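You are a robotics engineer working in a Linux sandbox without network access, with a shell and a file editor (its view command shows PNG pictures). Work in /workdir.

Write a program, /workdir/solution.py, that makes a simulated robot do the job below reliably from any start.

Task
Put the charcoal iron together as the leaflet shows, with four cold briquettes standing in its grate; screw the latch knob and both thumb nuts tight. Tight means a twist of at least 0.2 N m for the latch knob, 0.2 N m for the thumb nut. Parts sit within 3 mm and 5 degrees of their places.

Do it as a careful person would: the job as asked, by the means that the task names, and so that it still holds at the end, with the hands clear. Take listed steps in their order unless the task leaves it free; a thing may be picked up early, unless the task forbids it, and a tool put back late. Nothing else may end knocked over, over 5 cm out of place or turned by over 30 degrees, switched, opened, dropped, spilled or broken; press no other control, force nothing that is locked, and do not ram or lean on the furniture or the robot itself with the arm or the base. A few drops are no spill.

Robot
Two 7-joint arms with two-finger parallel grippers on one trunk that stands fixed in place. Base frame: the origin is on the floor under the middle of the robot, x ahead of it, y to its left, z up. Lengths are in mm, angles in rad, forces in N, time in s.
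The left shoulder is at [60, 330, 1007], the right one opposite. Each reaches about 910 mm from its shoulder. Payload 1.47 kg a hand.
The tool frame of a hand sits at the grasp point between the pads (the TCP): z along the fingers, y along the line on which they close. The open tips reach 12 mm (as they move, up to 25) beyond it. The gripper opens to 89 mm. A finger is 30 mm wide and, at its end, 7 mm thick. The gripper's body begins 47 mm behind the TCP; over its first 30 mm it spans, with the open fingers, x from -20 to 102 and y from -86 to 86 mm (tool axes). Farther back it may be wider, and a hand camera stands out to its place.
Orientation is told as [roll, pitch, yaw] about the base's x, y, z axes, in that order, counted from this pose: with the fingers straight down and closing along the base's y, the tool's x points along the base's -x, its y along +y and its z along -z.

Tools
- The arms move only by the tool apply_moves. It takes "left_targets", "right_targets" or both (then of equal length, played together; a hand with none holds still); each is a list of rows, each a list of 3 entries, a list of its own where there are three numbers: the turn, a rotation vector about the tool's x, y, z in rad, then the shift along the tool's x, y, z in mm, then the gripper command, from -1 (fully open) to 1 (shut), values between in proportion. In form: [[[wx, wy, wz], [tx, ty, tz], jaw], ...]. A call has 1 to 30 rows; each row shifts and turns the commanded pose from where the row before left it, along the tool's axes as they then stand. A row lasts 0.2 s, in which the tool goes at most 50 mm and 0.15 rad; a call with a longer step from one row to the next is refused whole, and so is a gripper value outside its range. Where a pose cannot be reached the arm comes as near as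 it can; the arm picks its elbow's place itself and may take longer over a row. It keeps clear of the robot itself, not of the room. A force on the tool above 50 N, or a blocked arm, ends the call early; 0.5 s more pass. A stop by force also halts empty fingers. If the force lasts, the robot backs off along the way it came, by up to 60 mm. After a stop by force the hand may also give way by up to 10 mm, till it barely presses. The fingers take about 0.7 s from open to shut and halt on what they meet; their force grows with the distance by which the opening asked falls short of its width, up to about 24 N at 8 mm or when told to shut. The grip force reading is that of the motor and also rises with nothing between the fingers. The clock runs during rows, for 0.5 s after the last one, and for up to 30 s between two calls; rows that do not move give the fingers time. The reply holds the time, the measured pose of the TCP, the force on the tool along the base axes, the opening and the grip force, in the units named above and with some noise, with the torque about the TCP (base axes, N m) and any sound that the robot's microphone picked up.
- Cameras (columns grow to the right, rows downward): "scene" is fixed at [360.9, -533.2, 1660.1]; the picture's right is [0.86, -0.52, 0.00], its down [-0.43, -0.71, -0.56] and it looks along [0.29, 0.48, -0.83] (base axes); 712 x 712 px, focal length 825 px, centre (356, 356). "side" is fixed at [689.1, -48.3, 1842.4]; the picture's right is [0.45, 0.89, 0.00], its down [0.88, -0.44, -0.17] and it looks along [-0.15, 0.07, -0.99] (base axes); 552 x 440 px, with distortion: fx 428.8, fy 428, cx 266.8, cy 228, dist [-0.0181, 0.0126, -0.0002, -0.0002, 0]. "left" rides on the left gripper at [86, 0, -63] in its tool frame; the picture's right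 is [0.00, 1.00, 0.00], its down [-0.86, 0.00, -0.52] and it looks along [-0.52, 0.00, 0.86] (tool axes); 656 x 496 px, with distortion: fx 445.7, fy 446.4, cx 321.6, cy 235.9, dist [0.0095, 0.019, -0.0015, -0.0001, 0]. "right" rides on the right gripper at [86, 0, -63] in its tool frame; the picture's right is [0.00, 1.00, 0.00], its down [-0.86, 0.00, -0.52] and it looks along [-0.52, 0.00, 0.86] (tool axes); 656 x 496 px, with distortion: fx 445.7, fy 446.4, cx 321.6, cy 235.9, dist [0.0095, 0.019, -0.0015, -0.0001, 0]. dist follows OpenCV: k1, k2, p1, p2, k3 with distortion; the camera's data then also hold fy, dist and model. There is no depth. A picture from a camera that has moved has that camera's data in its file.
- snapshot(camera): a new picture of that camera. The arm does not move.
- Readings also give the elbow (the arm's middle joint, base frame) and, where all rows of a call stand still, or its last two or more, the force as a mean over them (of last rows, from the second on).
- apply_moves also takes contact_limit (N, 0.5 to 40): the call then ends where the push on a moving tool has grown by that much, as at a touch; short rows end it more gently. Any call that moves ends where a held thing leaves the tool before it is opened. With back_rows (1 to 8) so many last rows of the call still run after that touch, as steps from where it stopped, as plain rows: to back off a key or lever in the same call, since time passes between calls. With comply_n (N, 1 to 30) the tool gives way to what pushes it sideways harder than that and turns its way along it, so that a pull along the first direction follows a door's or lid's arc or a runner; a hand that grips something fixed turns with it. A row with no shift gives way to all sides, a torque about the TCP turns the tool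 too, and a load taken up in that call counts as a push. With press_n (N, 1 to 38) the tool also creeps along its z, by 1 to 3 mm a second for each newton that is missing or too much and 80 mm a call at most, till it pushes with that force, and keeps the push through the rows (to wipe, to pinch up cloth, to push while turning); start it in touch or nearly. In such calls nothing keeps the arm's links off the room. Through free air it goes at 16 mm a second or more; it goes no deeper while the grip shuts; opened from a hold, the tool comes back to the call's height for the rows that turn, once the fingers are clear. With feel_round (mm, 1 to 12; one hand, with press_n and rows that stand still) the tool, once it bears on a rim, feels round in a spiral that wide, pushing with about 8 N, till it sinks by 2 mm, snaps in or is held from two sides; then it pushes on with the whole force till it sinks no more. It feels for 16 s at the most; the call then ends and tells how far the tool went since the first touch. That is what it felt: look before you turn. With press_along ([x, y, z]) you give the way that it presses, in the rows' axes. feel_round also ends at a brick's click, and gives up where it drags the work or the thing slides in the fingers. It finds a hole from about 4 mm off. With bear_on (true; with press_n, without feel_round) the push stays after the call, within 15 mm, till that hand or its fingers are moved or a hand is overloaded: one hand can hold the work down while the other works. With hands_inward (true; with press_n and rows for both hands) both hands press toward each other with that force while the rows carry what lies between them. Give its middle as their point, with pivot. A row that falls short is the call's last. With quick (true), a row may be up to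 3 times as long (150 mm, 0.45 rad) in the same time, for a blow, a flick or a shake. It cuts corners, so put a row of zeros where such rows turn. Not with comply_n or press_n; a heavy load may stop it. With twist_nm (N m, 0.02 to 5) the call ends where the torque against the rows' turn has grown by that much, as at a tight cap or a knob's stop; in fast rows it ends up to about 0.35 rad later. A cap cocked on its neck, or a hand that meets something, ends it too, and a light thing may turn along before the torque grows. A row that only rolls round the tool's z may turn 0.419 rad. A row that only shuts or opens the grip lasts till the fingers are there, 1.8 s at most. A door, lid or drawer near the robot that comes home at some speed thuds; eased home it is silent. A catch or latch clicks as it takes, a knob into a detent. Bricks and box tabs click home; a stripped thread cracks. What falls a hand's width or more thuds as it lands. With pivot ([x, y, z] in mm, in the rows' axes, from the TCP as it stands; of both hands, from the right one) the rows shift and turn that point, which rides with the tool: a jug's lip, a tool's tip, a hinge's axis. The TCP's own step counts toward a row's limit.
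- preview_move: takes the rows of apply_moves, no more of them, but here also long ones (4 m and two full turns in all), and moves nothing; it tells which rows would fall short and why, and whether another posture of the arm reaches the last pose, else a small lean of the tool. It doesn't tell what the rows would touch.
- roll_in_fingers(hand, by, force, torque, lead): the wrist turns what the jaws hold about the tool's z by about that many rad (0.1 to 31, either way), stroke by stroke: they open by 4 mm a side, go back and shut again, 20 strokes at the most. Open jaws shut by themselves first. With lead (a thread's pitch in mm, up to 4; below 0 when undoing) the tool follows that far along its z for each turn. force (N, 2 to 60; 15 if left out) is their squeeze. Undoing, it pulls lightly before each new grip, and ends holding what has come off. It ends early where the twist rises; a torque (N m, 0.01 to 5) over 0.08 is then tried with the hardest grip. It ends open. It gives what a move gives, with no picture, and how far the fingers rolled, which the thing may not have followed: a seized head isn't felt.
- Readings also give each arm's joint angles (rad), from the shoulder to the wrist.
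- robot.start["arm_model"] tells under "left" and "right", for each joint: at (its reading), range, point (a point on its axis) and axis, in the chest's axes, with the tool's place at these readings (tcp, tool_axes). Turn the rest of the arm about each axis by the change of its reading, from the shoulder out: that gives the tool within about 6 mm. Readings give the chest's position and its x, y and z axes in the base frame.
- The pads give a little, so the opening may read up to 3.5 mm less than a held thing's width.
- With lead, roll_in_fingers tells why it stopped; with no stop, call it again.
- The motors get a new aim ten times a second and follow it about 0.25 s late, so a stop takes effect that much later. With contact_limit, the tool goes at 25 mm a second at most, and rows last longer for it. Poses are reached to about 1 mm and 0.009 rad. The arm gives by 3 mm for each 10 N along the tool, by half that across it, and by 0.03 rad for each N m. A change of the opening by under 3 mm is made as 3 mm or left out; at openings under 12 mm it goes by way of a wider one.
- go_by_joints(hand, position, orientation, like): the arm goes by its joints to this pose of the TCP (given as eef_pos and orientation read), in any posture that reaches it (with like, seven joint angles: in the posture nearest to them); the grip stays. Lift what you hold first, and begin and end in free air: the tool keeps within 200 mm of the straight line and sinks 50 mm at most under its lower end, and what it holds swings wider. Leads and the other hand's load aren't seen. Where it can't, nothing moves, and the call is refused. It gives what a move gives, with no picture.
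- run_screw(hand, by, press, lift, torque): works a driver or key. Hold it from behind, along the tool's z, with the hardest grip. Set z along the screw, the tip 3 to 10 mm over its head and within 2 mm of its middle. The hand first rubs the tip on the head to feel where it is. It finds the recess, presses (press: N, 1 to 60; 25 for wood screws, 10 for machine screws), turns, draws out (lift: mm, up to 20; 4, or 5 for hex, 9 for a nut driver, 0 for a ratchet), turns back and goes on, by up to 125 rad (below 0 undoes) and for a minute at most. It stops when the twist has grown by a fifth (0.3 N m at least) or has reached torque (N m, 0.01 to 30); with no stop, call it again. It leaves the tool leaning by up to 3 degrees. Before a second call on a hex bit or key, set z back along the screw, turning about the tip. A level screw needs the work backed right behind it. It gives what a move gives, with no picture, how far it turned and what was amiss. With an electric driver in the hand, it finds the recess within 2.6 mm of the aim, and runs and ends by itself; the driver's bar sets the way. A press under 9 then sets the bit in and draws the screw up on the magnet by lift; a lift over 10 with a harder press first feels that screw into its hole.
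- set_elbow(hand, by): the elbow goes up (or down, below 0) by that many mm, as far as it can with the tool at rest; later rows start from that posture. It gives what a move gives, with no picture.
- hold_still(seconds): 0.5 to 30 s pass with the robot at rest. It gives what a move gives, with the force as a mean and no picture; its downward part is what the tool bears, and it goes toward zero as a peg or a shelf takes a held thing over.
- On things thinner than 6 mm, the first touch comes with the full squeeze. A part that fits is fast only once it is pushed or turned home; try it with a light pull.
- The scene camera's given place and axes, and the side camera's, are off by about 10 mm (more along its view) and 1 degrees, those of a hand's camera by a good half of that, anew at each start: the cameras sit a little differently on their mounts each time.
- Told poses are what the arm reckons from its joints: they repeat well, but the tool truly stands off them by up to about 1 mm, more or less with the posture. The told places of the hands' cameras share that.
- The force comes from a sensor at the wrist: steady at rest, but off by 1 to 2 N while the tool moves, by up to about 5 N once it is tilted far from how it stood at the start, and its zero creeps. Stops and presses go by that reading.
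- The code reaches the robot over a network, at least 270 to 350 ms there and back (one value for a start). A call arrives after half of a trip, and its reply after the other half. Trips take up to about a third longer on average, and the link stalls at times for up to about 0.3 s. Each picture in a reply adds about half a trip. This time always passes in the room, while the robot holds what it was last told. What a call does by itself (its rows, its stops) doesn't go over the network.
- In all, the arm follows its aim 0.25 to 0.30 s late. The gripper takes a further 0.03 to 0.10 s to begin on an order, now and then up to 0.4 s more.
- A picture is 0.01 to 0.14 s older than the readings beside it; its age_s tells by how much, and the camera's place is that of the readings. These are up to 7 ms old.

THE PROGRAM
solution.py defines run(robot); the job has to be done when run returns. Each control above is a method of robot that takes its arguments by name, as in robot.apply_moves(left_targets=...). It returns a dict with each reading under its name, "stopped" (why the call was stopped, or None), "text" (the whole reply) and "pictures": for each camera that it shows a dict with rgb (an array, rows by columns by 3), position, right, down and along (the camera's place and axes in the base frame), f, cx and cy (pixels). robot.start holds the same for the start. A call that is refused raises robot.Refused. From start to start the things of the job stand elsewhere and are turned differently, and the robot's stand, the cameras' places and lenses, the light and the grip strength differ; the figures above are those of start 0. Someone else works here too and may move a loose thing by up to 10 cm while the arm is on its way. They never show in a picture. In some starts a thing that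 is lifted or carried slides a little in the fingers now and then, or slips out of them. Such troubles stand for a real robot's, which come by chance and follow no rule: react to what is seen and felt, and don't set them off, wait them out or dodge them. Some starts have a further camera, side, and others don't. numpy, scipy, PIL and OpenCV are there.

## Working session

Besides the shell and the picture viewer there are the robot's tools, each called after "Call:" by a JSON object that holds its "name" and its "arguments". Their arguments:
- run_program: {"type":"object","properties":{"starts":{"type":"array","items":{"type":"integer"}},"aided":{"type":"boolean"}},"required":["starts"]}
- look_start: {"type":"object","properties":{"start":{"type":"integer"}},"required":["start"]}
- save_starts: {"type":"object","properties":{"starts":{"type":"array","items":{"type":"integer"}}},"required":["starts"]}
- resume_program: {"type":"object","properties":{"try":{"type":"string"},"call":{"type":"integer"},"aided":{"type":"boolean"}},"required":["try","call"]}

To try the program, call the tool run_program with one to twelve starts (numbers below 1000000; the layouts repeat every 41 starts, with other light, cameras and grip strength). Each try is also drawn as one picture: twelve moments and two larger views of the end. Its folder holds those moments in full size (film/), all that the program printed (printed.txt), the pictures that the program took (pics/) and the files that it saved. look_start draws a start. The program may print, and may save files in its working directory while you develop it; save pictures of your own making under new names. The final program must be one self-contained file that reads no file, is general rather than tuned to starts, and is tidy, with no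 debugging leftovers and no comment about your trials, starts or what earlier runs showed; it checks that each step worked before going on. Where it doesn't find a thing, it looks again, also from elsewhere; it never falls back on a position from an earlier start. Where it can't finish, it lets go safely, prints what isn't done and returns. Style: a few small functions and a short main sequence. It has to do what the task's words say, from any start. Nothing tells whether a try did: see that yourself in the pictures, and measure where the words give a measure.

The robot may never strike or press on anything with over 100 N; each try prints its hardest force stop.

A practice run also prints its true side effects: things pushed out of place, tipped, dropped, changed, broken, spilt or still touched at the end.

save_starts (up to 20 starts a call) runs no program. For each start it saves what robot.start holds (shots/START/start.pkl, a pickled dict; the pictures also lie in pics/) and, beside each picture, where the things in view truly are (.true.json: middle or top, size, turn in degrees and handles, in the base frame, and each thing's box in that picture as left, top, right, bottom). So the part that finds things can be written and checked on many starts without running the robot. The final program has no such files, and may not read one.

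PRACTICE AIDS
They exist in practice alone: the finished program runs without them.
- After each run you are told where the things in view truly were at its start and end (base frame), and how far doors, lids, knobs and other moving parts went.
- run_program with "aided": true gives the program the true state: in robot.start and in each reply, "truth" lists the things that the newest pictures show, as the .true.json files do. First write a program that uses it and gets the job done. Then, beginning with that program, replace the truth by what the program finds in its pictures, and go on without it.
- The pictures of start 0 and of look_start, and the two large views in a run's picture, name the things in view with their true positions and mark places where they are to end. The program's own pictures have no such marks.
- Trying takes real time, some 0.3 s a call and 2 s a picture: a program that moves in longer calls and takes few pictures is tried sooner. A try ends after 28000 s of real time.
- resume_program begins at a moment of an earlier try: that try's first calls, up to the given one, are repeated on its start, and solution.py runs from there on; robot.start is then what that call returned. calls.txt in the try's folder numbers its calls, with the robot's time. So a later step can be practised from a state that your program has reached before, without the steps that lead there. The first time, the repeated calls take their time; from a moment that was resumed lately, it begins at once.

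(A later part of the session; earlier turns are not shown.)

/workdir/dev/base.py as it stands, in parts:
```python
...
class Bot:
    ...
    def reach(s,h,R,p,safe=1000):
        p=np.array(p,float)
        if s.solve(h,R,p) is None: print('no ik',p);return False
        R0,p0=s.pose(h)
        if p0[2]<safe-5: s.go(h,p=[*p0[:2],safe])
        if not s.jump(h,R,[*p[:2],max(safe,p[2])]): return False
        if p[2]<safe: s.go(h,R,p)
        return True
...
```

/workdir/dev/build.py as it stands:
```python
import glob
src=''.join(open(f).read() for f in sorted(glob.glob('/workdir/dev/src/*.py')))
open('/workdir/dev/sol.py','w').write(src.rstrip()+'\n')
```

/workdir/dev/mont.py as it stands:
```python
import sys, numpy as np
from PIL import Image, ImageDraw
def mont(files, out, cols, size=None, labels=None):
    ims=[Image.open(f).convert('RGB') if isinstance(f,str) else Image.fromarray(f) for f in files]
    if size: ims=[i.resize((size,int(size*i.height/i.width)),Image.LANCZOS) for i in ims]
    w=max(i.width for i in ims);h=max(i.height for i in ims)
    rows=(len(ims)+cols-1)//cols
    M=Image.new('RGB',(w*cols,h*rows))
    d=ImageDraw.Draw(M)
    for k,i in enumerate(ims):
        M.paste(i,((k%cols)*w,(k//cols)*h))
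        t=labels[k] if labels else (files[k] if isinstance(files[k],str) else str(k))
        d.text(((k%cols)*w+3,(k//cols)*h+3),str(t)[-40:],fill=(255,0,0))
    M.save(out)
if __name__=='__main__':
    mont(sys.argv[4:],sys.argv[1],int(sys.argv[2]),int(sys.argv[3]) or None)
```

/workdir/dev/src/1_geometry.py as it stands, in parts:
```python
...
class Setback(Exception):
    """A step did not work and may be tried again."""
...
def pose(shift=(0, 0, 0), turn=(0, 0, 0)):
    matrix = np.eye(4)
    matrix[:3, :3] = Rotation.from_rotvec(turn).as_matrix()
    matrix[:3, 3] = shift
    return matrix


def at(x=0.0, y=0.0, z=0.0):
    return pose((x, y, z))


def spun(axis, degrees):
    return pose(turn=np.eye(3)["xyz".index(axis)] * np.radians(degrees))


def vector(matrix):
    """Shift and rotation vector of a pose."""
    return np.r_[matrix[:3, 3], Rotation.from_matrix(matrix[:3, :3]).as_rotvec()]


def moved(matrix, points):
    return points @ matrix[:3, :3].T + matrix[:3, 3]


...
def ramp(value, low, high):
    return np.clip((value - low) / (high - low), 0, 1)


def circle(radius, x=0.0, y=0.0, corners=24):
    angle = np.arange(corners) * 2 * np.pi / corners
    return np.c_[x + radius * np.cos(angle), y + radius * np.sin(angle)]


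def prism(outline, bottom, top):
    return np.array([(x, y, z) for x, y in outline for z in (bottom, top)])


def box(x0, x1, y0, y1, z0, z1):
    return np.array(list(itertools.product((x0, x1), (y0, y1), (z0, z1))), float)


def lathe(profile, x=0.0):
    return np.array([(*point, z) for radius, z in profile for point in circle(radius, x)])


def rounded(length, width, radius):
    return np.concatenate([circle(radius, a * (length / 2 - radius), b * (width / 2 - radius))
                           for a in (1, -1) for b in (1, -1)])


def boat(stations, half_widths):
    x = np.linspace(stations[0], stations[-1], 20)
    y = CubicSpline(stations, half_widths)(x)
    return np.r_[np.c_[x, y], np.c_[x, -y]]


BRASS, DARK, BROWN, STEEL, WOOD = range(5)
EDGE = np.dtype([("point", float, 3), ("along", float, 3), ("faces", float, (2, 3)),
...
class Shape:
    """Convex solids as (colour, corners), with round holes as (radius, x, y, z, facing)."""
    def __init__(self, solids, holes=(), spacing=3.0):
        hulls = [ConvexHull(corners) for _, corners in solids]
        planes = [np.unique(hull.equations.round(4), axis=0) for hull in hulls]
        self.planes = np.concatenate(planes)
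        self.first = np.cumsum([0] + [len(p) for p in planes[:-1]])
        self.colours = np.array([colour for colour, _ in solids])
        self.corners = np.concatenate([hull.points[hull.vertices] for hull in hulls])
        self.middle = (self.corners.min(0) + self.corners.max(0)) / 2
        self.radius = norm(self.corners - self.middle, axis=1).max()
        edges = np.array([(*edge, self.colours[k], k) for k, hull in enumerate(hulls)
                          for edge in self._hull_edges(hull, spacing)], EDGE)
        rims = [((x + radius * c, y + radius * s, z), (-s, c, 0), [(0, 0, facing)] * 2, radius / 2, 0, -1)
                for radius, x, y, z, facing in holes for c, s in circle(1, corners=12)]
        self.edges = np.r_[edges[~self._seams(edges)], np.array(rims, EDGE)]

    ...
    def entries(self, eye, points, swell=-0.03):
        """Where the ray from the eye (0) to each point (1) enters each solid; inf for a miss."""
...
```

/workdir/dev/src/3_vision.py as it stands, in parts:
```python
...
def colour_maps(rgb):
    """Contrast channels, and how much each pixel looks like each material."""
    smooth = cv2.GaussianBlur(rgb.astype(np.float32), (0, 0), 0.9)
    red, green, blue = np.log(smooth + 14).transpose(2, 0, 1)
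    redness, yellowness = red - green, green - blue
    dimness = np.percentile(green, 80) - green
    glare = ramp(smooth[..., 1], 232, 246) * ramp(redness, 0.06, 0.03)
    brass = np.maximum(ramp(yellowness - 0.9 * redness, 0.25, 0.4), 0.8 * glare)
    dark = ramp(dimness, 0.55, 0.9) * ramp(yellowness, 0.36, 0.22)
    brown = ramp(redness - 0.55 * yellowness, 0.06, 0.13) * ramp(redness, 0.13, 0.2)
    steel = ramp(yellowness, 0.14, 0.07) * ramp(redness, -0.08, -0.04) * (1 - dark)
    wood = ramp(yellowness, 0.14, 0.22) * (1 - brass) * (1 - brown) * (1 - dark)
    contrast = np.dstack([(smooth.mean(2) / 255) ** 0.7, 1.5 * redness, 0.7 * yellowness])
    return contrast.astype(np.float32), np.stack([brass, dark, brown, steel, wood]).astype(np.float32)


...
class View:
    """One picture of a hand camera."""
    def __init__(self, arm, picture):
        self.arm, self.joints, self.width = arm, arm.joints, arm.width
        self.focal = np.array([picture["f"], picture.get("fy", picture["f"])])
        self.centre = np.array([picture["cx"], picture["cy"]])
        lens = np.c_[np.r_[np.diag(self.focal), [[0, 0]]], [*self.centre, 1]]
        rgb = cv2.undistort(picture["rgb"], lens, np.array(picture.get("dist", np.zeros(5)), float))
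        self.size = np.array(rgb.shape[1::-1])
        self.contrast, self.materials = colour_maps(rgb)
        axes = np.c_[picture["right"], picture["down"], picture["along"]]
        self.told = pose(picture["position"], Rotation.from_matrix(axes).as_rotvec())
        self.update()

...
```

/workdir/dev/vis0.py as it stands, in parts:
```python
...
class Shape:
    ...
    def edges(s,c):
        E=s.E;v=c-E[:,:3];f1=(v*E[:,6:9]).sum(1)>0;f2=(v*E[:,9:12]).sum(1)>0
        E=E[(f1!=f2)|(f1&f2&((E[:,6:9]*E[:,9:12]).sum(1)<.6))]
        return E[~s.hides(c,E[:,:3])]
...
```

View /workdir/view/m1.png

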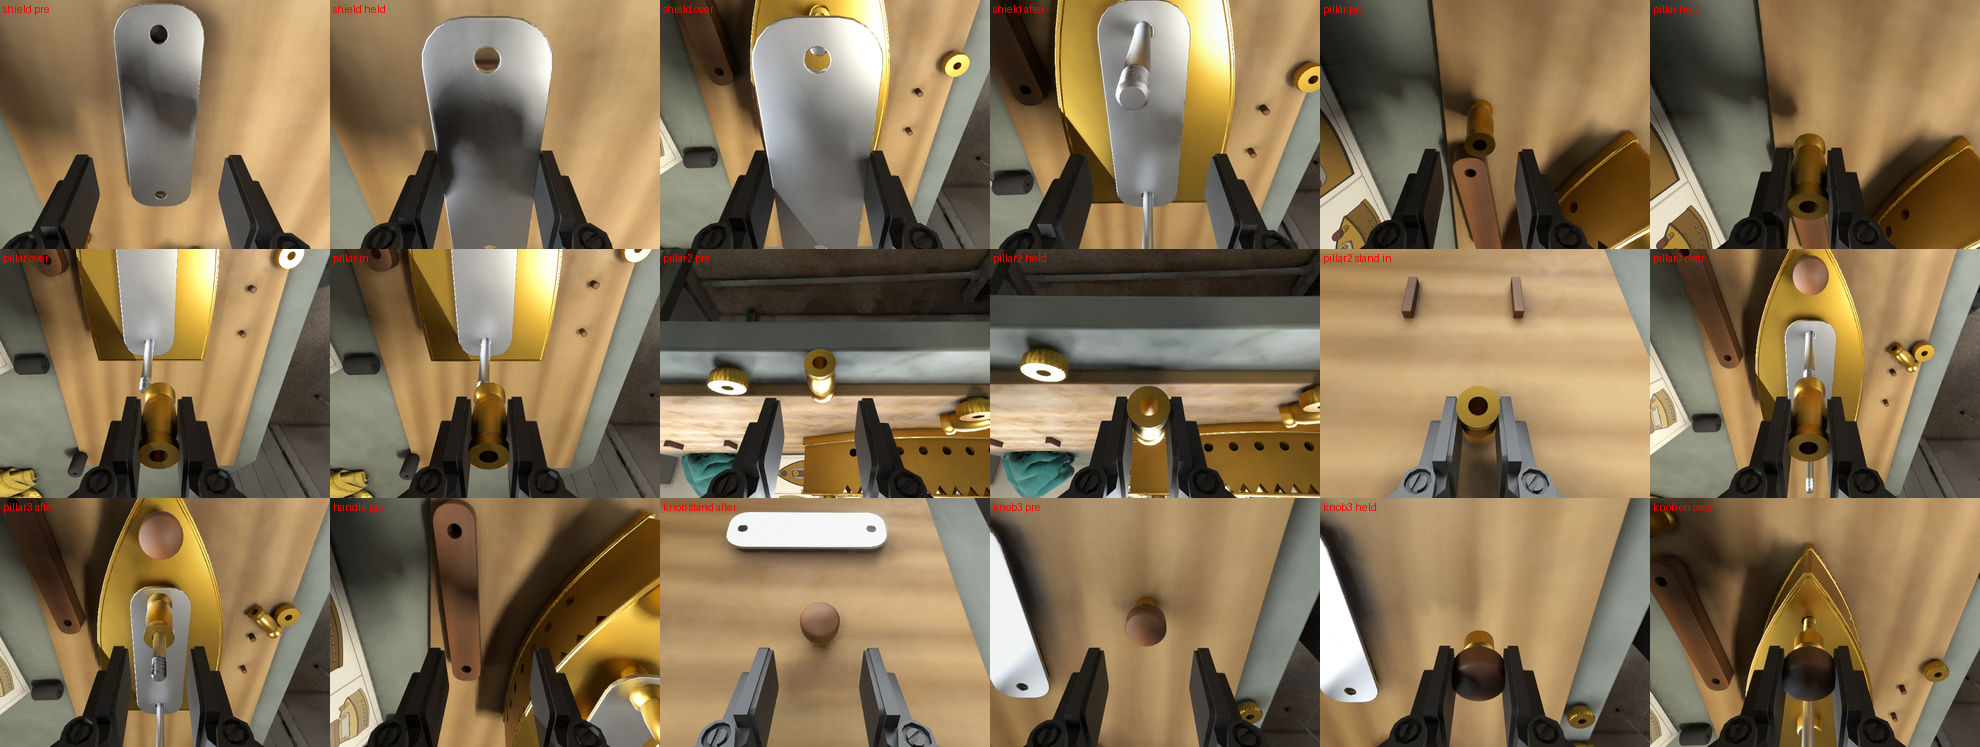

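```bash
cd /workdir
python3 - <<'E'
import pickle,numpy as np
L=pickle.load(open('/workdir/runs/010_start0/log.pkl','rb'))
print(np.sort([np.abs(l[4]-l[3]).max() for l in L if l[1]]).round(2)[-12:])
P=pickle.load(open('/workdir/runs/006_start0/pics.pkl','rb'));print([p['tag'] for p in P]);print({k:v for k,v in P[0].items() if k not in('rgb','read','truth')})
E
cat > dev/src/2_models.py <<'E'
# ---------------------------------------------------------------- the parts and the hand

CAMERA = pose((86.7, -0.7, -62.8), np.radians((-24.42, -24.42, 87.53)))
BOARD_THICKNESS = 12.0
RIM, LID_THICKNESS = 70.0, 4.0
NOSE_STUD, LID_STUDS, STUD_TOP = 89.7, (-95.3, 34.7), 98.0
RINGS = (-74.0, -38.0, 34.0, 69.5)


def stud(x, radius, bottom, top):
    return lathe([(radius, bottom), (radius, top - 1), (radius - 1, top)], x)


def body_shape():
    stations = (-126.5, -50, 0, 50, 90, 123.9)
    widths = np.array((58.9, 63, 58.7, 44.2, 24.5, 1.9))
    width = CubicSpline(stations, widths)

    def wall(profile, side):
        return np.array([(x, side * (width(x) - inset), z) for x, z in profile for inset in (0, 5.55)])

    def block(*ends):
        return np.array([(x, side * width(x), z) for x in ends for side in (1, -1) for z in (8, RIM)])

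    teeth = -99.5 + 16 * np.arange(11)
    profiles = [[(x - 8, 8), (x + 8, 8), (x - 8, 61), (x + 8, 61), (x - 2.25, RIM), (x + 2.25, RIM)] for x in teeth]
    profiles += [[(-114.1, 8), (-114.1, RIM), (-107.5, 8), (-107.5, 61)],
                 [(68.5, 8), (68.5, 61), (74.25, RIM), (90, RIM), (90, 8)], [(90, 8), (90, RIM), (106.5, 8), (106.5, RIM)]]
    brass = [prism(boat((-127.4, *stations[1:-1], 124.8), widths + 0.9), 0, 8), block(-126.5, -114.1),
             block(106.5, 123.9), stud(NOSE_STUD, 4, 8, 85), stud(-118.5, 2.5, RIM, 83)]
    return Shape([(BRASS, solid) for solid in brass + [wall(p, side) for p in profiles for side in (1, -1)]])


def lid_shape():
    plate = prism(boat((-127.3, -50, 0, 50, 90, 127.5), (60, 63.8, 59.7, 46.2, 27.1, 1)), 0, LID_THICKNESS)
    solids = [(BRASS, plate), (BRASS, lathe([(9, 4), (9, 9.7)], -30)), (BRASS, lathe([(12, 9.7), (12, 19.9)], -30))]
    for x in LID_STUDS:
        solids += [(BRASS, lathe([(8, 4), (8, 16)], x)), (STEEL, stud(x, 4, 16, STUD_TOP))]
    return Shape(solids, [(5.1, NOSE_STUD, 0, LID_THICKNESS, 1), (3.8, -117.4, 0, LID_THICKNESS, 1)])


def grate_shape():
    plate = prism(boat((-93.4, -30, 20, 60, 93.5), (53.6, 55.8, 51.4, 40, 24.5)), 3.5, 8)
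    solids = [plate, box(-14, 9.4, -5.9, 5.9, 8, 45.6)] + [lathe([(17, 8), (17, 13)], x) for x in RINGS]
    vents = [(4.7, -80.2 + 19 * k, side * (36 if k < 7 else 31), 8, 1) for k in range(8) for side in (1, -1)]
    return Shape([(DARK, solid) for solid in solids], vents + [(15.6, x, 0, 13, 1) for x in RINGS])


def bar_shape(colour, length, width, corner, height):
    return Shape([(colour, prism(rounded(length, width, corner), 0, height))],
                 [(4.7, x, 0, z, facing) for x in (-65, 65) for z, facing in ((0, -1), (height, 1))])


def turned_shape(sections, bore, *ends):
    return Shape([(colour, lathe(profile)) for colour, profile in sections],
                 [(bore, 0, 0, z, 1 if z else -1) for z in ends], spacing=2.5)


SHAPES = {
    "board": Shape([(WOOD, box(-430, 430, -160, 160, -BOARD_THICKNESS, 0))], spacing=8),
    "leaflet": Shape([(PAPER, moved(spun("x", -26), box(-210, 210, 0, 2, 0, 297)))], spacing=8),
    "body": body_shape(),
    "lid": lid_shape(),
    "grate": grate_shape(),
    "shield": bar_shape(STEEL, 160, 50, 18, 3),
    "handle": bar_shape(BROWN, 164, 28, 12, 22),
    "briquette": turned_shape([(DARK, [(12.5, 0), (14, 1.5), (14, 38.5), (12.5, 40)])], 3.7, 0, 40),
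    "knob": turned_shape([(BRASS, [(8.9, 0), (8.9, 12), (4.5, 18)]),
                          (BROWN, [(4.5, 18), (14, 21.5), (14, 33), (5.5, 37)])], 4.2, 0),
    "pillar": turned_shape([(BRASS, [(9.9, 0), (9.9, 4.7), (7.8, 7.5)]), (BRASS, [(7.8, 37.5), (9.9, 40.3), (9.9, 45)]),
                            (BRASS, [(7.8, 7.5), (9.3, 15), (10, 22.5), (9.3, 30), (7.8, 37.5)])], 4.4, 0, 45),
    "nut": turned_shape([(BRASS, [(13, 0), (13.7, 0.8), (13.7, 13.2), (13, 14)])], 4.2, 0, 14),
}


def tip(width):
    """How far the finger tips reach beyond the TCP."""
    return np.sqrt(55 ** 2 - (width / 2 - 8.5) ** 2) - 29.7


def finger_solids(width):
    linkage = [(x, y, z) for x in (-12, 12) for y, z in ((3, -37), (18, -37), (50, -66), (50, -82), (0, -82))]
    solids = [box(-15.5, 15.5, 0, 7.5, -40, 0), box(-8, 8, 0, 14, -45, -12), np.array(linkage, float)]
    return [(solid + (0, width / 2, tip(width))) * (1, side, 1) for solid in solids for side in (1, -1)]


@lru_cache(None)
def fingers(width):
    return Shape([(DARK, solid) for solid in finger_solids(width)], spacing=50)


@lru_cache(None)
def hand_points(width):
    """Points all over the hand, its camera and the wrist, in the tool frame."""
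    palm = np.r_[box(-22, 22, -50, 50, -46, -45), box(-37, 37, -50, 50, -150, -80)]
    camera = np.r_[moved(CAMERA, box(-14, 14, -14, 14, -27, 0)), box(30, 40, -10, 10, -128, -116)]
    rest = [palm, camera, box(-59, -30, -30, 30, -118, -81), lathe([(45, -270), (45, -150)])]
    return np.concatenate([skin(solid, 3 if k < 4 else 7) for k, solid in enumerate(finger_solids(width) + rest)])


E
python3 - <<'E'
p='/workdir/dev/src/1_geometry.py';s=open(p).read()
s=s.replace("BRASS, DARK, BROWN, STEEL, WOOD = range(5)","""def skin(corners, spacing):
    \"\"\"Points about that far apart on the surface of a convex solid.\"\"\"
    points = []
    for triangle in corners[ConvexHull(corners).simplices]:
        steps = int(2 * np.ptp(triangle, axis=0).max() / spacing) + 1
        a, b = np.tril_indices(steps + 1)
        points.append(np.c_[steps - a, a - b, b] / steps @ triangle)
    points = np.concatenate(points)
    return np.r_[corners, points[np.unique(np.round(points / spacing), axis=0, return_index=True)[1]]]


BRASS, DARK, BROWN, STEEL, WOOD, PAPER = range(6)""")
open(p,'w').write(s)
E
cat > dev/t1.py <<'E'
import pickle,sys;sys.path.insert(0,'/workdir/dev')
from sol import *
from mont import mont
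import kin
P=pickle.load(open('/workdir/runs/006_start0/pics.pkl','rb'))
fix={'right':pose((1.67,1.4,-4.97),np.radians((-.44,.08,-.25))),'left':pose((-3.3,5.5,-1.3),np.radians((-.18,.3,-.32)))}
ims=[];lab=[]
for p in P:
    if p['tag'] in('90 89','90 28','180 28','180 89'):
        C=np.eye(4);C[:3,:3]=np.c_[p['right'],p['down'],p['along']];C[:3,3]=p['position'];C=C@fix['right']
        T=np.eye(4);T[:3,:3],T[:3,3]=kin.pose(p['read'],'left');w=p['read']['left_width']
        im=cv2.resize(p['rgb'],None,fx=2,fy=2,interpolation=cv2.INTER_CUBIC);im=(255*(im/255)**.6).astype(np.uint8)
        X=moved(inv(C)@T,hand_points(w));u=(X[:,:2]/X[:,2:]*p['f']+[p['cx'],p['cy']])*2
        m=np.zeros(im.shape[:2],np.uint8)
        for a in u: cv2.circle(m,(int(a[0]),int(a[1])),1,255,-1)
        m=cv2.morphologyEx(m,cv2.MORPH_CLOSE,np.ones((21,21)));cv2.drawContours(im,cv2.findContours(m,cv2.RETR_LIST,cv2.CHAIN_APPROX_NONE)[0],-1,(255,0,0),1)
        ims.append(im[50:850,330:1030]);lab.append(p['tag']);print(len(u))
mont(ims,'/workdir/view/m1.png',4,480,lab)
E
python3 dev/build.py && time python3 dev/t1.py
```

```text
[0.07 0.08 0.09 0.1  0.1  0.12 0.12 0.13 0.15 0.18 0.22 0.34]
['180 89', 'own 89', '180 50', 'own 50', '180 28', 'own 28', '180 12', 'own 12', '180 0', 'own 0', '90 89', '90 50', '90 28', '90 12', '90 0', 'own 89', 'own 50', 'own 28', 'own 12', 'own 0']
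{'position': array([ 450.3, -199.8, 1039.7]), 'right': array([-1.    , -0.0032, -0.0033]), 'down': array([-0.0033, -0.0014,  1.    ]), 'along': array([-0.0032,  1.    ,  0.0014]), 'f': 445.7, 'cx': 321.6, 'cy': 235.9, 'fy': 446.4, 'dist': array([ 0.0095,  0.019 , -0.0015, -0.0001,  0.    ]), 'model': 'radial', 'age_s': 0.07, 'tag': '180 89', 'cam': 'right'}
4241
4239
4241
4239
real	0m2.208s
user	0m2.088s
sys	0m0.270s
```

View /workdir/view/m1.png

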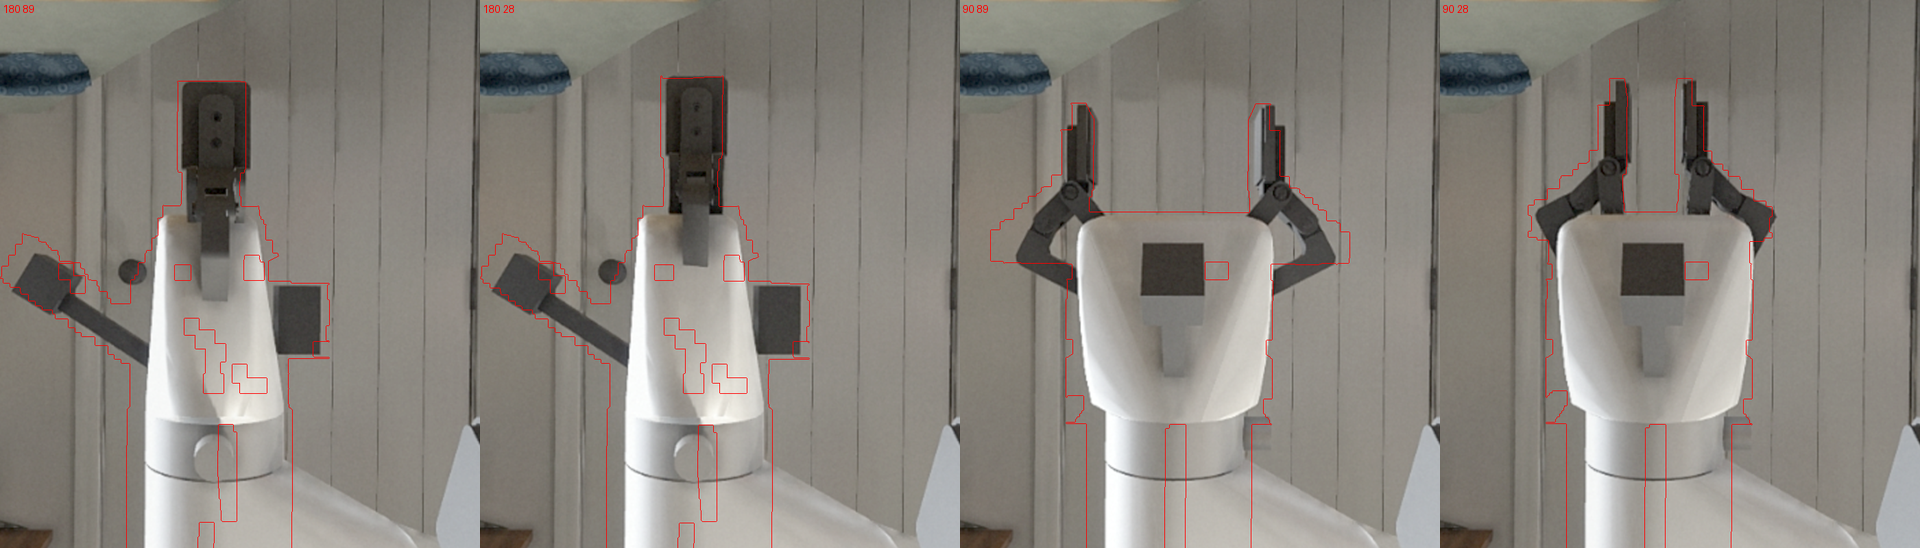

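```bash
cd /workdir && python3 - <<'E'
p='dev/src/2_models.py';s=open(p).read()
a=s.index('def finger_solids');s=s[:a]+'''def finger_solids(width):
    out, back = 55 - 0.15 * width, -63 - 0.16 * width
    linkage = [(x, y, z) for x in (-12, 12) for y, z in ((3, -37), (18, -37), (out, back), (out, -85), (0, -85))]
    solids = [box(-15.5, 15.5, 0, 7.5, -40, 0), box(-8, 8, 0, 14, -45, -12), np.array(linkage)]
    return [(solid + (0, width / 2, tip(width))) * (1, side, 1) for solid in solids for side in (1, -1)]


@lru_cache(None)
def fingers(width):
    return Shape([(DARK, solid) for solid in finger_solids(width)], spacing=50)


@lru_cache(None)
def hand_points(width):
    """Points all over the hand, its camera and the wrist, in the tool frame."""
    palm = np.r_[box(-24, 24, -50, 50, -50, -45), box(-37, 37, -50, 50, -150, -145)]
    camera = np.r_[moved(CAMERA, box(-13, 13, -9, 17, -30, -4)), box(30, 40, -10, 10, -128, -116)]
    solids = finger_solids(width) + [camera, box(-59, -30, -25, 25, -118, -81), palm, lathe([(42, -270), (42, -150)])]
    spacings = [3.5] * 4 + [6] * 4 + [8, 20]
    return np.concatenate([skin(*pair) for pair in zip(solids, spacings)]).astype(np.float32)


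class Thing:
    """A part, or another thing on the table, and where it is taken to be."""

    def __init__(self, kind, place):
        self.kind, self.shape, self.pose = kind, SHAPES[kind], place
        self.mounted = False
        self._drawn = None, None

    def middle(self):
        return moved(self.pose, self.shape.middle)

    def tops(self):
        """The cells of a room that the thing covers, and its height in each."""
        if self._drawn[0] is not self.pose:
            cells = Room.cells(moved(self.pose, self.shape.corners))
            window = tuple(slice(axis.min(), axis.max() + 2) for axis in cells)
            x, y = np.mgrid[window]
            ground = moved(inv(self.pose), np.c_[x.ravel(), y.ravel(), 0 * x.ravel()] + Room.CORNER)
            eye = moved(inv(self.pose), self.middle() * (1, 1, 0) + (0, 0, 1e6))
            depths = [self.shape.entries(eye, part, 0).min(1) for part in np.array_split(ground, 20)]
            self._drawn = self.pose, (window, 1e6 * (1 - np.concatenate(depths).reshape(x.shape)))
        return self._drawn[1]


class Room:
    """How high the table and the things on it stand, millimetre by millimetre."""
    CORNER, SIZE = np.array([0, -900, 0]), (1300, 1800)

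    def __init__(self, table, things):
        self.heights = {0: np.full(self.SIZE, table, np.float32)}
        for thing in things:
            window, tops = thing.tops()
            self.heights[0][window] = np.maximum(self.heights[0][window], tops[:self.SIZE[0] - window[0].start])

    @classmethod
    def cells(cls, points):
        return tuple(np.clip((points[..., k] - (cls.CORNER[k] - 0.5)).astype(np.int32), 0, cls.SIZE[k] - 2) for k in (0, 1))

    def height(self, points, margin=0):
        """The greatest height within a margin of each point."""
        if margin not in self.heights:
            disc = cv2.getStructuringElement(cv2.MORPH_ELLIPSE, (5, 5))
            self.heights[margin] = cv2.dilate(self.heights[0], disc, iterations=margin // 2)
        return self.heights[margin][self.cells(points)]

    def gaps(self, poses, points, margin):
        """For each pose, how far its points could sink before one comes within the margin of something."""
        gaps = []
        for some in np.array_split(np.asarray(poses, np.float32).reshape(-1, 4, 4), np.size(poses) // 3200 + 1):
            placed = points.astype(np.float32) @ some[:, :3, :3].transpose(0, 2, 1) + some[:, None, :3, 3]
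            gaps.append((placed[..., 2] - self.height(placed, margin)).min(1))
        return np.concatenate(gaps)


'''
open(p,'w').write(s)
p='dev/src/1_geometry.py';s=open(p).read()
s=s.replace("""        self.corners = np.concatenate([hull.points[hull.vertices] for hull in hulls])
""","""        self.solids = [hull.points[hull.vertices] for hull in hulls]
        self.corners = np.concatenate(self.solids)
""")
open(p,'w').write(s)
E
cat > dev/src/5_arm.py <<'E'
# ---------------------------------------------------------------- the arms

FULL_WIDTH = 88.8
DOWNWARD = spun("y", 180)
STILL = [0, 0, 0]


def hand_pose(yaw, tilt=0.0):
    """The tool turned about the vertical, then tilted so that its camera rises."""
    return spun("z", yaw) @ DOWNWARD @ spun("y", tilt)


class Arm:
    """An arm with its calibration. The robot's own poses are called told, all others are true."""

    def __init__(self, robot, name):
        self.robot, self.name = robot, name
        model = robot.start["arm_model"][name]
        chest = frame(robot.start["chest axes"], robot.start["chest position"])
        self.pivots, self.axes = moved(chest, np.array(model["point"])), np.array(model["axis"]) @ chest[:3, :3].T
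        self.axes /= norm(self.axes, axis=1, keepdims=True)
        self.zero, self.zero_tool = np.array(model["at"]), chest @ frame(model["tool_axes"], model["tcp"])
        self.low, self.high = np.array(model["range"]).T
        self.side = np.sign(self.pivots[0, 1])
        self.calibration = np.zeros(12)
        self.load, self.grasp = None, None
        self.read(robot.start)
        self.aim, self.opening = self.told, self.width

    def chain(self, joints):
        """For rows of joint angles: the tool's pose, and each joint's pivot and axis."""
        joints = np.atleast_2d(joints)
        link, pivots, axes = np.tile(np.eye(4), (len(joints), 1, 1)), [], []
        for angle, pivot, axis in zip((joints - self.zero).T[..., None, None], self.pivots, self.axes):
            pivots.append(link[:, :3, :3] @ pivot + link[:, :3, 3])
            axes.append(link[:, :3, :3] @ axis)
            cross = np.cross(np.eye(3), axis)
            link[:, :3, :3] = link[:, :3, :3] @ (np.eye(3) + np.sin(angle) * cross + (1 - np.cos(angle)) * cross @ cross)
            link[:, :3, 3] = pivots[-1] - link[:, :3, :3] @ pivot
        return link @ self.zero_tool, np.stack(pivots, 1), np.stack(axes, 1)

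    def correction(self, joints):
        """What makes a told pose true, given the calibrated offsets of the first six joints."""
        told, true = self.chain([joints, joints + np.r_[self.calibration[6:], 0]])[0]
        return true @ inv(told)

    def camera(self):
        return CAMERA @ pose(self.calibration[:3], self.calibration[3:6])

    def solve(self, targets, joints, rounds=14):
        """Joint angles for the targets near the given ones, and how awkward they are (inf: out of reach)."""
        joints = np.array(np.broadcast_to(joints, (len(targets), 7)))
        for remaining in range(rounds, 0, -1):
            tools, pivots, axes = self.chain(joints)
            turns = Rotation.from_matrix(targets[:, :3, :3] @ tools[:, :3, :3].transpose(0, 2, 1)).as_rotvec()
            error = np.c_[(targets - tools)[:, :3, 3] / 300, turns][..., None]
            columns = np.concatenate([np.cross(axes, tools[:, None, :3, 3] - pivots) / 300, axes], 2)
            rows = columns.transpose(0, 2, 1)
            cramped = np.maximum(self.low + 0.45 - joints, 0) - np.maximum(joints - self.high + 0.45, 0)
            step = (cramped - 0.2 * joints * (0, 0, 1, 0, 1, 0, 0))[..., None] * (remaining > 5)
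            step = (step + columns @ np.linalg.solve(rows @ columns + 1e-3 * np.eye(6), error - rows @ step))[..., 0]
            joints += step / np.maximum(1, np.abs(step).max(1, keepdims=True) / 0.6)
            joints = np.clip(joints, self.low + 0.12, self.high - 0.12)
        twist = np.abs(joints[:, [2, 4]])
        cost = twist.sum(1) + 4 * ramp(joints[:, 3], 1.0, 0.55) + 2 * ramp(np.abs(joints[:, 6]), 2.4, 3)
        fine = (300 * norm(error, axis=(1, 2)) < 1.5) & (joints[:, 3] > 0.55) & (twist < 1.3).all(1)
        return joints, np.where(fine, cost, np.inf)

    def postures(self, targets, room):
        """The easiest posture for each target that keeps the forearm off the room, and its cost."""
        away = targets[:, :3, 3] - 245 * targets[:, :3, 2] - self.pivots[0]
        seeds = np.tile([0, 0.2, 0, 1.7, 0, 1.3, 0], (3, len(targets), 1))
        seeds[..., 0] = np.arctan2(away[:, 1], away[:, 0]) * self.axes[0, 2]
        seeds[..., 6] = [[-2], [0], [2]]
        joints, cost = self.solve(np.tile(targets, (3, 1, 1)), seeds.reshape(-1, 7), 22)
        pivots = self.chain(joints)[1]
        forearm = np.linspace(pivots[:, 3], pivots[:, 4], 8)
        cost[(forearm[..., 2] - room.height(forearm, 50)).min(0) < 70] = np.inf
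        best = cost.reshape(3, -1).argmin(0) * len(targets) + np.arange(len(targets))
        return joints[best], cost[best]

    def read(self, reply):
        turn = Rotation.from_euler("xyz", reply[f"{self.name}_orientation"]).as_rotvec()
        self.told = pose(reply[f"{self.name}_eef_pos"], turn) @ DOWNWARD
        self.joints, self.width = np.array(reply[f"{self.name}_joint angles"]), reply[f"{self.name}_width"]
        self.force, self.torque = np.array(reply[f"{self.name}_ft_force"]), np.array(reply[f"{self.name}_torque"])

    def tool(self):
        return self.correction(self.joints) @ self.told

    def aimed(self):
        return self.correction(self.joints) @ self.aim

    def finish(self, reply, aim):
        """Takes in a reply. Tells whether the call ran to its end and reached its aim."""
        self.read(reply)
        arrived = not reply["stopped"] and norm(vector(inv(aim) @ self.told) * (1, 1, 1, 100, 100, 100)) < 5
        self.aim = aim if arrived else self.told
        return arrived

    def play(self, steps, **options):
        """Runs rows given as (step of the tool, opening)."""
        for first in range(0, len(steps), 30):
            aim, rows = self.aim, []
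            for step, self.opening in steps[first:first + 30]:
                aim, change = aim @ step, vector(step)
                rows.append([change[3:].tolist(), change[:3].tolist(), max(-1.0, 1 - 2 * self.opening / FULL_WIDTH)])
            if not self.finish(self.robot.apply_moves(**{f"{self.name}_targets": rows}, **options), aim):
                return False
        return True

    def steps_to(self, target, stride=30):
        told = inv(self.correction(self.solve(target[None], self.joints, 4)[0][0])) @ target
        change = vector(inv(self.aim) @ told)
        turn = 0.4 if norm(change[3:5]) < 1e-3 and norm(change[:3]) < 1e-3 else 0.14
        count = int(max(norm(change[:3]) / stride, norm(change[3:]) / turn)) + 1
        way = [pose(*np.split(change * k / count, 2)) for k in range(count + 1)]
        return [(inv(a) @ b, self.opening) for a, b in zip(way, way[1:])]

    def move(self, target, stride=30, **options):
        return self.play(self.steps_to(target, stride), **options)

    def rise(self, height):
        return self.move(at(z=height) @ self.aimed())

    def grip(self, width):
        self.play([(np.eye(4), width)] * 2)

    def outline(self):
        """Points on the hand and on what it holds, in the tool frame."""
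        points = hand_points(round(max(self.width, self.opening)))
        return np.r_[points, moved(inv(self.grasp), self.load.shape.edges["point"])] if self.load else points

    def raised(self, joints, height):
        """A posture that much higher, drawn in toward the shoulder as far as the reach demands."""
        tool = self.chain(joints)[0][0]
        inward = (self.pivots[0] - tool[:3, 3]) * (1, 1, 0)
        targets = [pose(inward / norm(inward) * pull + (0, 0, height)) @ tool for pull in (0, 25, 50, 90, 140)]
        found, cost = self.solve(np.array(targets), joints)
        return found[cost.argmin()] if np.isfinite(cost.min()) else joints

    def travel(self, target, joints, room):
        """Goes by the joints to a pose, as low as the things on the way allow."""
        for height in (0, 40, 90, 160, 240):
            corners = [self.raised(end, height) for end in (self.joints, joints) if height]
            way = [self.joints, *corners, joints]
            tools = self.chain(np.concatenate([np.linspace(a, b, 25) for a, b in zip(way, way[1:])]))[0]
            gaps = room.gaps(tools, self.outline(), 20)
            if gaps.min() >= min(15, gaps[0] - 2, gaps[-1] - 2):
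                for corner in corners:
                    self.swing(corner)
                return self.swing(joints, inv(self.correction(joints)) @ target)
        raise Setback(f"the {self.name} arm has no free way")

    def swing(self, joints, told=None, longest=2.0):
        """Follows the straight line in joint space, in pieces that the robot accepts."""
        if np.abs(joints - self.joints).max() > longest:
            self.swing((joints + self.joints) / 2, None, longest)
            return self.swing(joints, told, longest)
        told = self.chain(joints)[0][0] if told is None else told
        angles = Rotation.from_matrix((told @ DOWNWARD)[:3, :3]).as_euler("xyz")
        try:
            reply = self.robot.go_by_joints(hand=self.name, position=told[:3, 3].tolist(),
                                            orientation=angles.tolist(), like=joints.tolist())
        except self.robot.Refused as refusal:
            span = np.abs(joints - self.joints).max()
            if span < 0.3:
                raise Setback(f"the {self.name} arm was refused a move: {refusal}") from None
            return self.swing(joints, told, 0.8 * span)
        if not self.finish(reply, told):
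            raise Setback(f"the {self.name} arm did not arrive: {reply['stopped']}")

    def snap(self):
        self.read(self.robot.hold_still(seconds=0.5))
        return View(self, self.robot.snapshot(camera=self.name)["pictures"][self.name])

    def viewpoint(self, point, yaw, tilt, distance, room):
        """The free and reachable way to look at a point that comes nearest to the one asked for."""
        changes = list(itertools.product((0, 20, -20, 45, -45, 80, -80, 130, -130), (0, 15, -15, 30), (0, 50, 100)))
        cameras = [hand_pose(yaw + turn, tilt + tip_up) @ CAMERA for turn, tip_up, _ in changes]
        for camera, (_, _, further) in zip(cameras, changes):
            camera[:3, 3] = point - (distance + further) * camera[:3, 2]
        tools = np.array(cameras) @ inv(CAMERA)
        joints, cost = self.postures(tools, room)
        cost += np.abs(changes) @ (1 / 25, 1 / 15, 1 / 40) + np.where(room.gaps(tools, self.outline(), 20) < 20, np.inf, 0)
        return cost.min(), tools[cost.argmin()], joints[cost.argmin()]


E
python3 - <<'E'
p='/workdir/dev/src/1_geometry.py';s=open(p).read()
s=s.replace('''def at(x=0.0''','''def frame(axes, origin):
    return pose(origin, Rotation.from_matrix(np.transpose(axes)).as_rotvec())


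def at(x=0.0''')
open(p,'w').write(s)
p='/workdir/dev/src/3_vision.py';s=open(p).read()
s=s.replace('''        axes = np.c_[picture["right"], picture["down"], picture["along"]]
        self.told = pose(picture["position"], Rotation.from_matrix(axes).as_rotvec())
''','''        self.told = frame([picture["right"], picture["down"], picture["along"]], picture["position"])
''')
s=s.replace('''    wood = ramp(yellowness, 0.14, 0.22) * (1 - brass) * (1 - brown) * (1 - dark)
''','''    wood = ramp(yellowness, 0.17, 0.24) * (1 - brass) * (1 - brown) * (1 - dark)
    paper = ramp(dimness, 0.35, 0.1) * ramp(yellowness, 0.27, 0.2) * ramp(redness, 0.0, 0.03)
''').replace("[brass, dark, brown, steel, wood]","[brass, dark, brown, steel, wood, paper]")
open(p,'w').write(s)
E
cat > solution.py <<'E'
import sys,pickle,json; sys.path.insert(0,'/workdir/dev')
from sol import *
def run(robot):
    T=robot.start['truth'];T=T if isinstance(T,list) else T['things']
    B=np.array([t for t in T if t['name']=='iron parts board'][0]['centre'],float)
    arms=[Arm(robot,n) for n in('left','right')];pics=[]
    snap0=robot.snapshot
    def snap(camera):
        r=snap0(camera=camera);a=[a for a in arms if a.name==camera][0];p=dict(r['pictures'][camera]);p['rgb']=cv2.imencode('.png',p['rgb'])[1]
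        pics.append(dict(pic=p,name=camera,joints=a.joints,width=a.width,truth=r['truth']));return r
    robot.snapshot=snap
    room=Room(740,[]);room.heights[0][:]=860;room.heights[0][int(B[0])+215:]=1010
    for a in arms:
        a.grip(FULL_WIDTH)
    rest={a.name:(at(300,480*a.side,1090)@hand_pose(-a.side*90)) for a in arms}
    def park(a):
        q,c=a.postures(rest[a.name][None],room);a.travel(rest[a.name],q[0],room)
    park(arms[1])
    for a in arms:
        s=a.side
        for k,(x,y,yaw,tilt,d) in enumerate([(0,280,270,31,470),(-110,400,250,31,320),(100,400,200,31,320),(130,220,180,40,300),(-110,220,150,31,310),(0,350,100,15,330),(130,80,110,35,300),(0,0,90,5,290),(-130,50,130,31,300),(0,0,180,55,280),(0,0,230,31,250),(0,130,280,10,320),(-60,-130,290,50,330)]):
            P=B+(x,s*y,0) if k else np.array([480,s*250,752.])
            c,tool,q=a.viewpoint(P,s*yaw,tilt,d,room)
            if np.isfinite(c):
                try: a.travel(tool,q,room);a.snap()
                except Setback as e: print(e)
            if c>2.5: print(a.name,k,c)
        park(a)
    pickle.dump(dict(pics=pics,start={k:v for k,v in robot.start.items() if k!='pictures'}),open('survey.pkl','wb'))
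E
python3 dev/build.py && python3 - <<'E'
import sys,pickle,time;sys.path.insert(0,'/workdir/dev')
from sol import *
np.set_printoptions(precision=2,suppress=True,linewidth=170)
class R: start=pickle.load(open('/workdir/shots/0/start.pkl','rb'))
print(len(hand_points(40)))
for n in('left','right'):
    a=Arm(R,n);print(vector(inv(a.told)@a.chain(a.joints)[0][0]))
    room=Room(740,[]);t=time.time()
    T=np.array([at(500,200*a.side,900)@hand_pose(y) for y in range(0,360,30)]);q,c=a.postures(T,room);print(np.c_[q,c][::2],time.time()-t)
    t=time.time();print(a.viewpoint(np.array([600,0,752]),180,31,300,room)[0],time.time()-t)
E
```

```text
2851
[ 0.18  0.24  0.39 -0.   -0.    0.  ]
[[ 0.24  0.05  0.05  2.19 -0.    0.91 -2.85  1.56]
 [ 0.29  0.05 -0.    2.19  0.    0.91 -1.81  0.  ]
 [ 0.28  0.05  0.01  2.19 -0.    0.91 -0.76  0.01]
 [ 0.29  0.05 -0.    2.19  0.    0.91  0.29  0.  ]
 [ 0.28  0.05  0.01  2.19 -0.    0.91  1.33  0.01]
 [ 0.29  0.05 -0.    2.19  0.    0.91  2.38  0.  ]] 0.10491156578063965
0.6982104502999708 0.12812399864196777
[-0.55 -0.39  0.11 -0.    0.    0.  ]
[[ 0.24  0.04  0.05  2.19 -0.    0.9  -2.85  1.56]
 [ 0.29  0.04 -0.    2.19  0.    0.9   2.38  0.  ]
 [ 0.28  0.04  0.01  2.19 -0.    0.9   1.33  0.01]
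 [ 0.29  0.04 -0.    2.19  0.    0.9   0.29  0.  ]
 [ 0.28  0.04  0.01  2.19 -0.    0.9  -0.76  0.01]
 [ 0.29  0.04 -0.    2.19  0.    0.9  -1.81  0.  ]] 0.09715104103088379
0.6979781884954985 0.08052897453308105
```

Call:
{"name": "run_program", "arguments": {"starts": [4,5], "aided": true}}

```text
start 4: the program ran to its end; ended at 147 s after 92 calls; force stops 0; side effects: none; picture: runs/017_start4/film.png
truly, at the start (base frame, mm): fire grate middle [539.0, 432.0, 775.0], turned -167.0 degrees; charcoal briquette middle [688.0, 471.0, 772.0], turned 39.0 degrees; charcoal briquette middle [622.0, 265.0, 772.0], turned 147.0 degrees; charcoal briquette middle [428.0, 65.0, 760.0], turned -3.0 degrees; charcoal briquette middle [718.0, 387.0, 772.0], turned 72.0 degrees; iron lid middle [535.0, -245.0, 801.0], turned -90.0 degrees; heat shield middle [655.0, -240.0, 762.0], turned -90.0 degrees; handle pillar middle [413.0, 199.0, 750.0], turned -100.0 degrees; handle pillar middle [518.0, 302.0, 774.0], turned -40.0 degrees; wooden handle middle [730.0, -240.0, 763.0], turned -90.0 degrees; latch knob middle [460.0, 166.0, 766.0], turned 95.0 degrees; thumb nut middle [780.0, 41.0, 750.0], turned -103.0 degrees; thumb nut middle [711.0, -107.0, 759.0], turned -8.0 degrees; iron parts board middle [610.0, 50.0, 752.0], turned -90.0 degrees; charcoal iron middle [615.0, 52.0, 794.0], turned -90.0 degrees
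truly, at the end (base frame, mm): fire grate middle [539.0, 432.0, 775.0], turned -167.0 degrees; charcoal briquette middle [688.0, 471.0, 772.0], turned 39.0 degrees; charcoal briquette middle [622.0, 265.0, 772.0], turned 147.0 degrees; charcoal briquette middle [428.0, 65.0, 760.0], turned -3.0 degrees; charcoal briquette middle [718.0, 387.0, 772.0], turned 72.0 degrees; iron lid middle [535.0, -245.0, 801.0], turned -90.0 degrees; heat shield middle [655.0, -240.0, 762.0], turned -90.0 degrees; handle pillar middle [413.0, 199.0, 750.0], turned -100.0 degrees; handle pillar middle [518.0, 302.0, 774.0], turned -40.0 degrees; wooden handle middle [730.0, -240.0, 763.0], turned -90.0 degrees; latch knob middle [460.0, 166.0, 766.0], turned 95.0 degrees; thumb nut middle [780.0, 41.0, 750.0], turned -103.0 degrees; thumb nut middle [711.0, -107.0, 759.0], turned -8.0 degrees
left 12 4.2690370825837896
right 12 5.8172203115513454

start 5: the program ran to its end; ended at 149 s after 94 calls; force stops 0; side effects: none; picture: runs/017_start5/film.png
truly, at the start (base frame, mm): fire grate middle [613.0, 433.0, 769.0], turned -178.0 degrees; charcoal briquette middle [581.0, 321.0, 772.0], turned 25.0 degrees; charcoal briquette middle [367.0, 167.0, 760.0], turned -168.0 degrees; charcoal briquette middle [666.0, 168.0, 772.0], turned 148.0 degrees; charcoal briquette middle [481.0, 126.0, 772.0], turned 10.0 degrees; iron lid middle [485.0, -345.0, 801.0], turned -90.0 degrees; heat shield middle [605.0, -340.0, 762.0], turned -90.0 degrees; handle pillar middle [585.0, 252.0, 774.0], turned 49.0 degrees; handle pillar middle [438.0, 134.0, 774.0], turned -105.0 degrees; wooden handle middle [698.0, -315.0, 763.0], turned 94.0 degrees; latch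 knob middle [378.0, -51.0, 754.0], turned 160.0 degrees; thumb nut middle [459.0, -11.0, 759.0], turned -153.0 degrees; thumb nut middle [672.0, -105.0, 759.0], turned 159.0 degrees; charcoal iron middle [565.0, -48.0, 794.0], turned -90.0 degrees; iron parts board middle [560.0, -50.0, 752.0], turned -90.0 degrees
truly, at the end (base frame, mm): fire grate middle [613.0, 433.0, 769.0], turned -178.0 degrees; charcoal briquette middle [581.0, 321.0, 772.0], turned 25.0 degrees; charcoal briquette middle [367.0, 167.0, 760.0], turned -168.0 degrees; charcoal briquette middle [666.0, 168.0, 772.0], turned 148.0 degrees; charcoal briquette middle [481.0, 126.0, 772.0], turned 10.0 degrees; iron lid middle [485.0, -345.0, 801.0], turned -90.0 degrees; heat shield middle [605.0, -340.0, 762.0], turned -90.0 degrees; handle pillar middle [585.0, 252.0, 774.0], turned 49.0 degrees; handle pillar middle [438.0, 134.0, 774.0], turned -105.0 degrees; wooden handle middle [698.0, -315.0, 763.0], turned 94.0 degrees; latch knob middle [378.0, -51.0, 754.0], turned 160.0 degrees; thumb nut middle [459.0, -11.0, 759.0], turned -153.0 degrees; thumb nut middle [672.0, -105.0, 759.0], turned 159.0 degrees
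left 12 4.5336822623426265
right 12 4.237963372958677
```

```bash
cd /workdir; ls runs | tail -2; python3 - <<'E'
import pickle,sys,cv2,glob
sys.path.insert(0,'dev')
from mont import mont
f=sorted(glob.glob('runs/*_start4/survey.pkl'))[-1]
P=pickle.load(open(f,'rb'))['pics']
mont([cv2.imdecode(p['pic']['rgb'],1) for p in P],'view/m1.png',7,280)
E
```

```text
017_start4
017_start5
```

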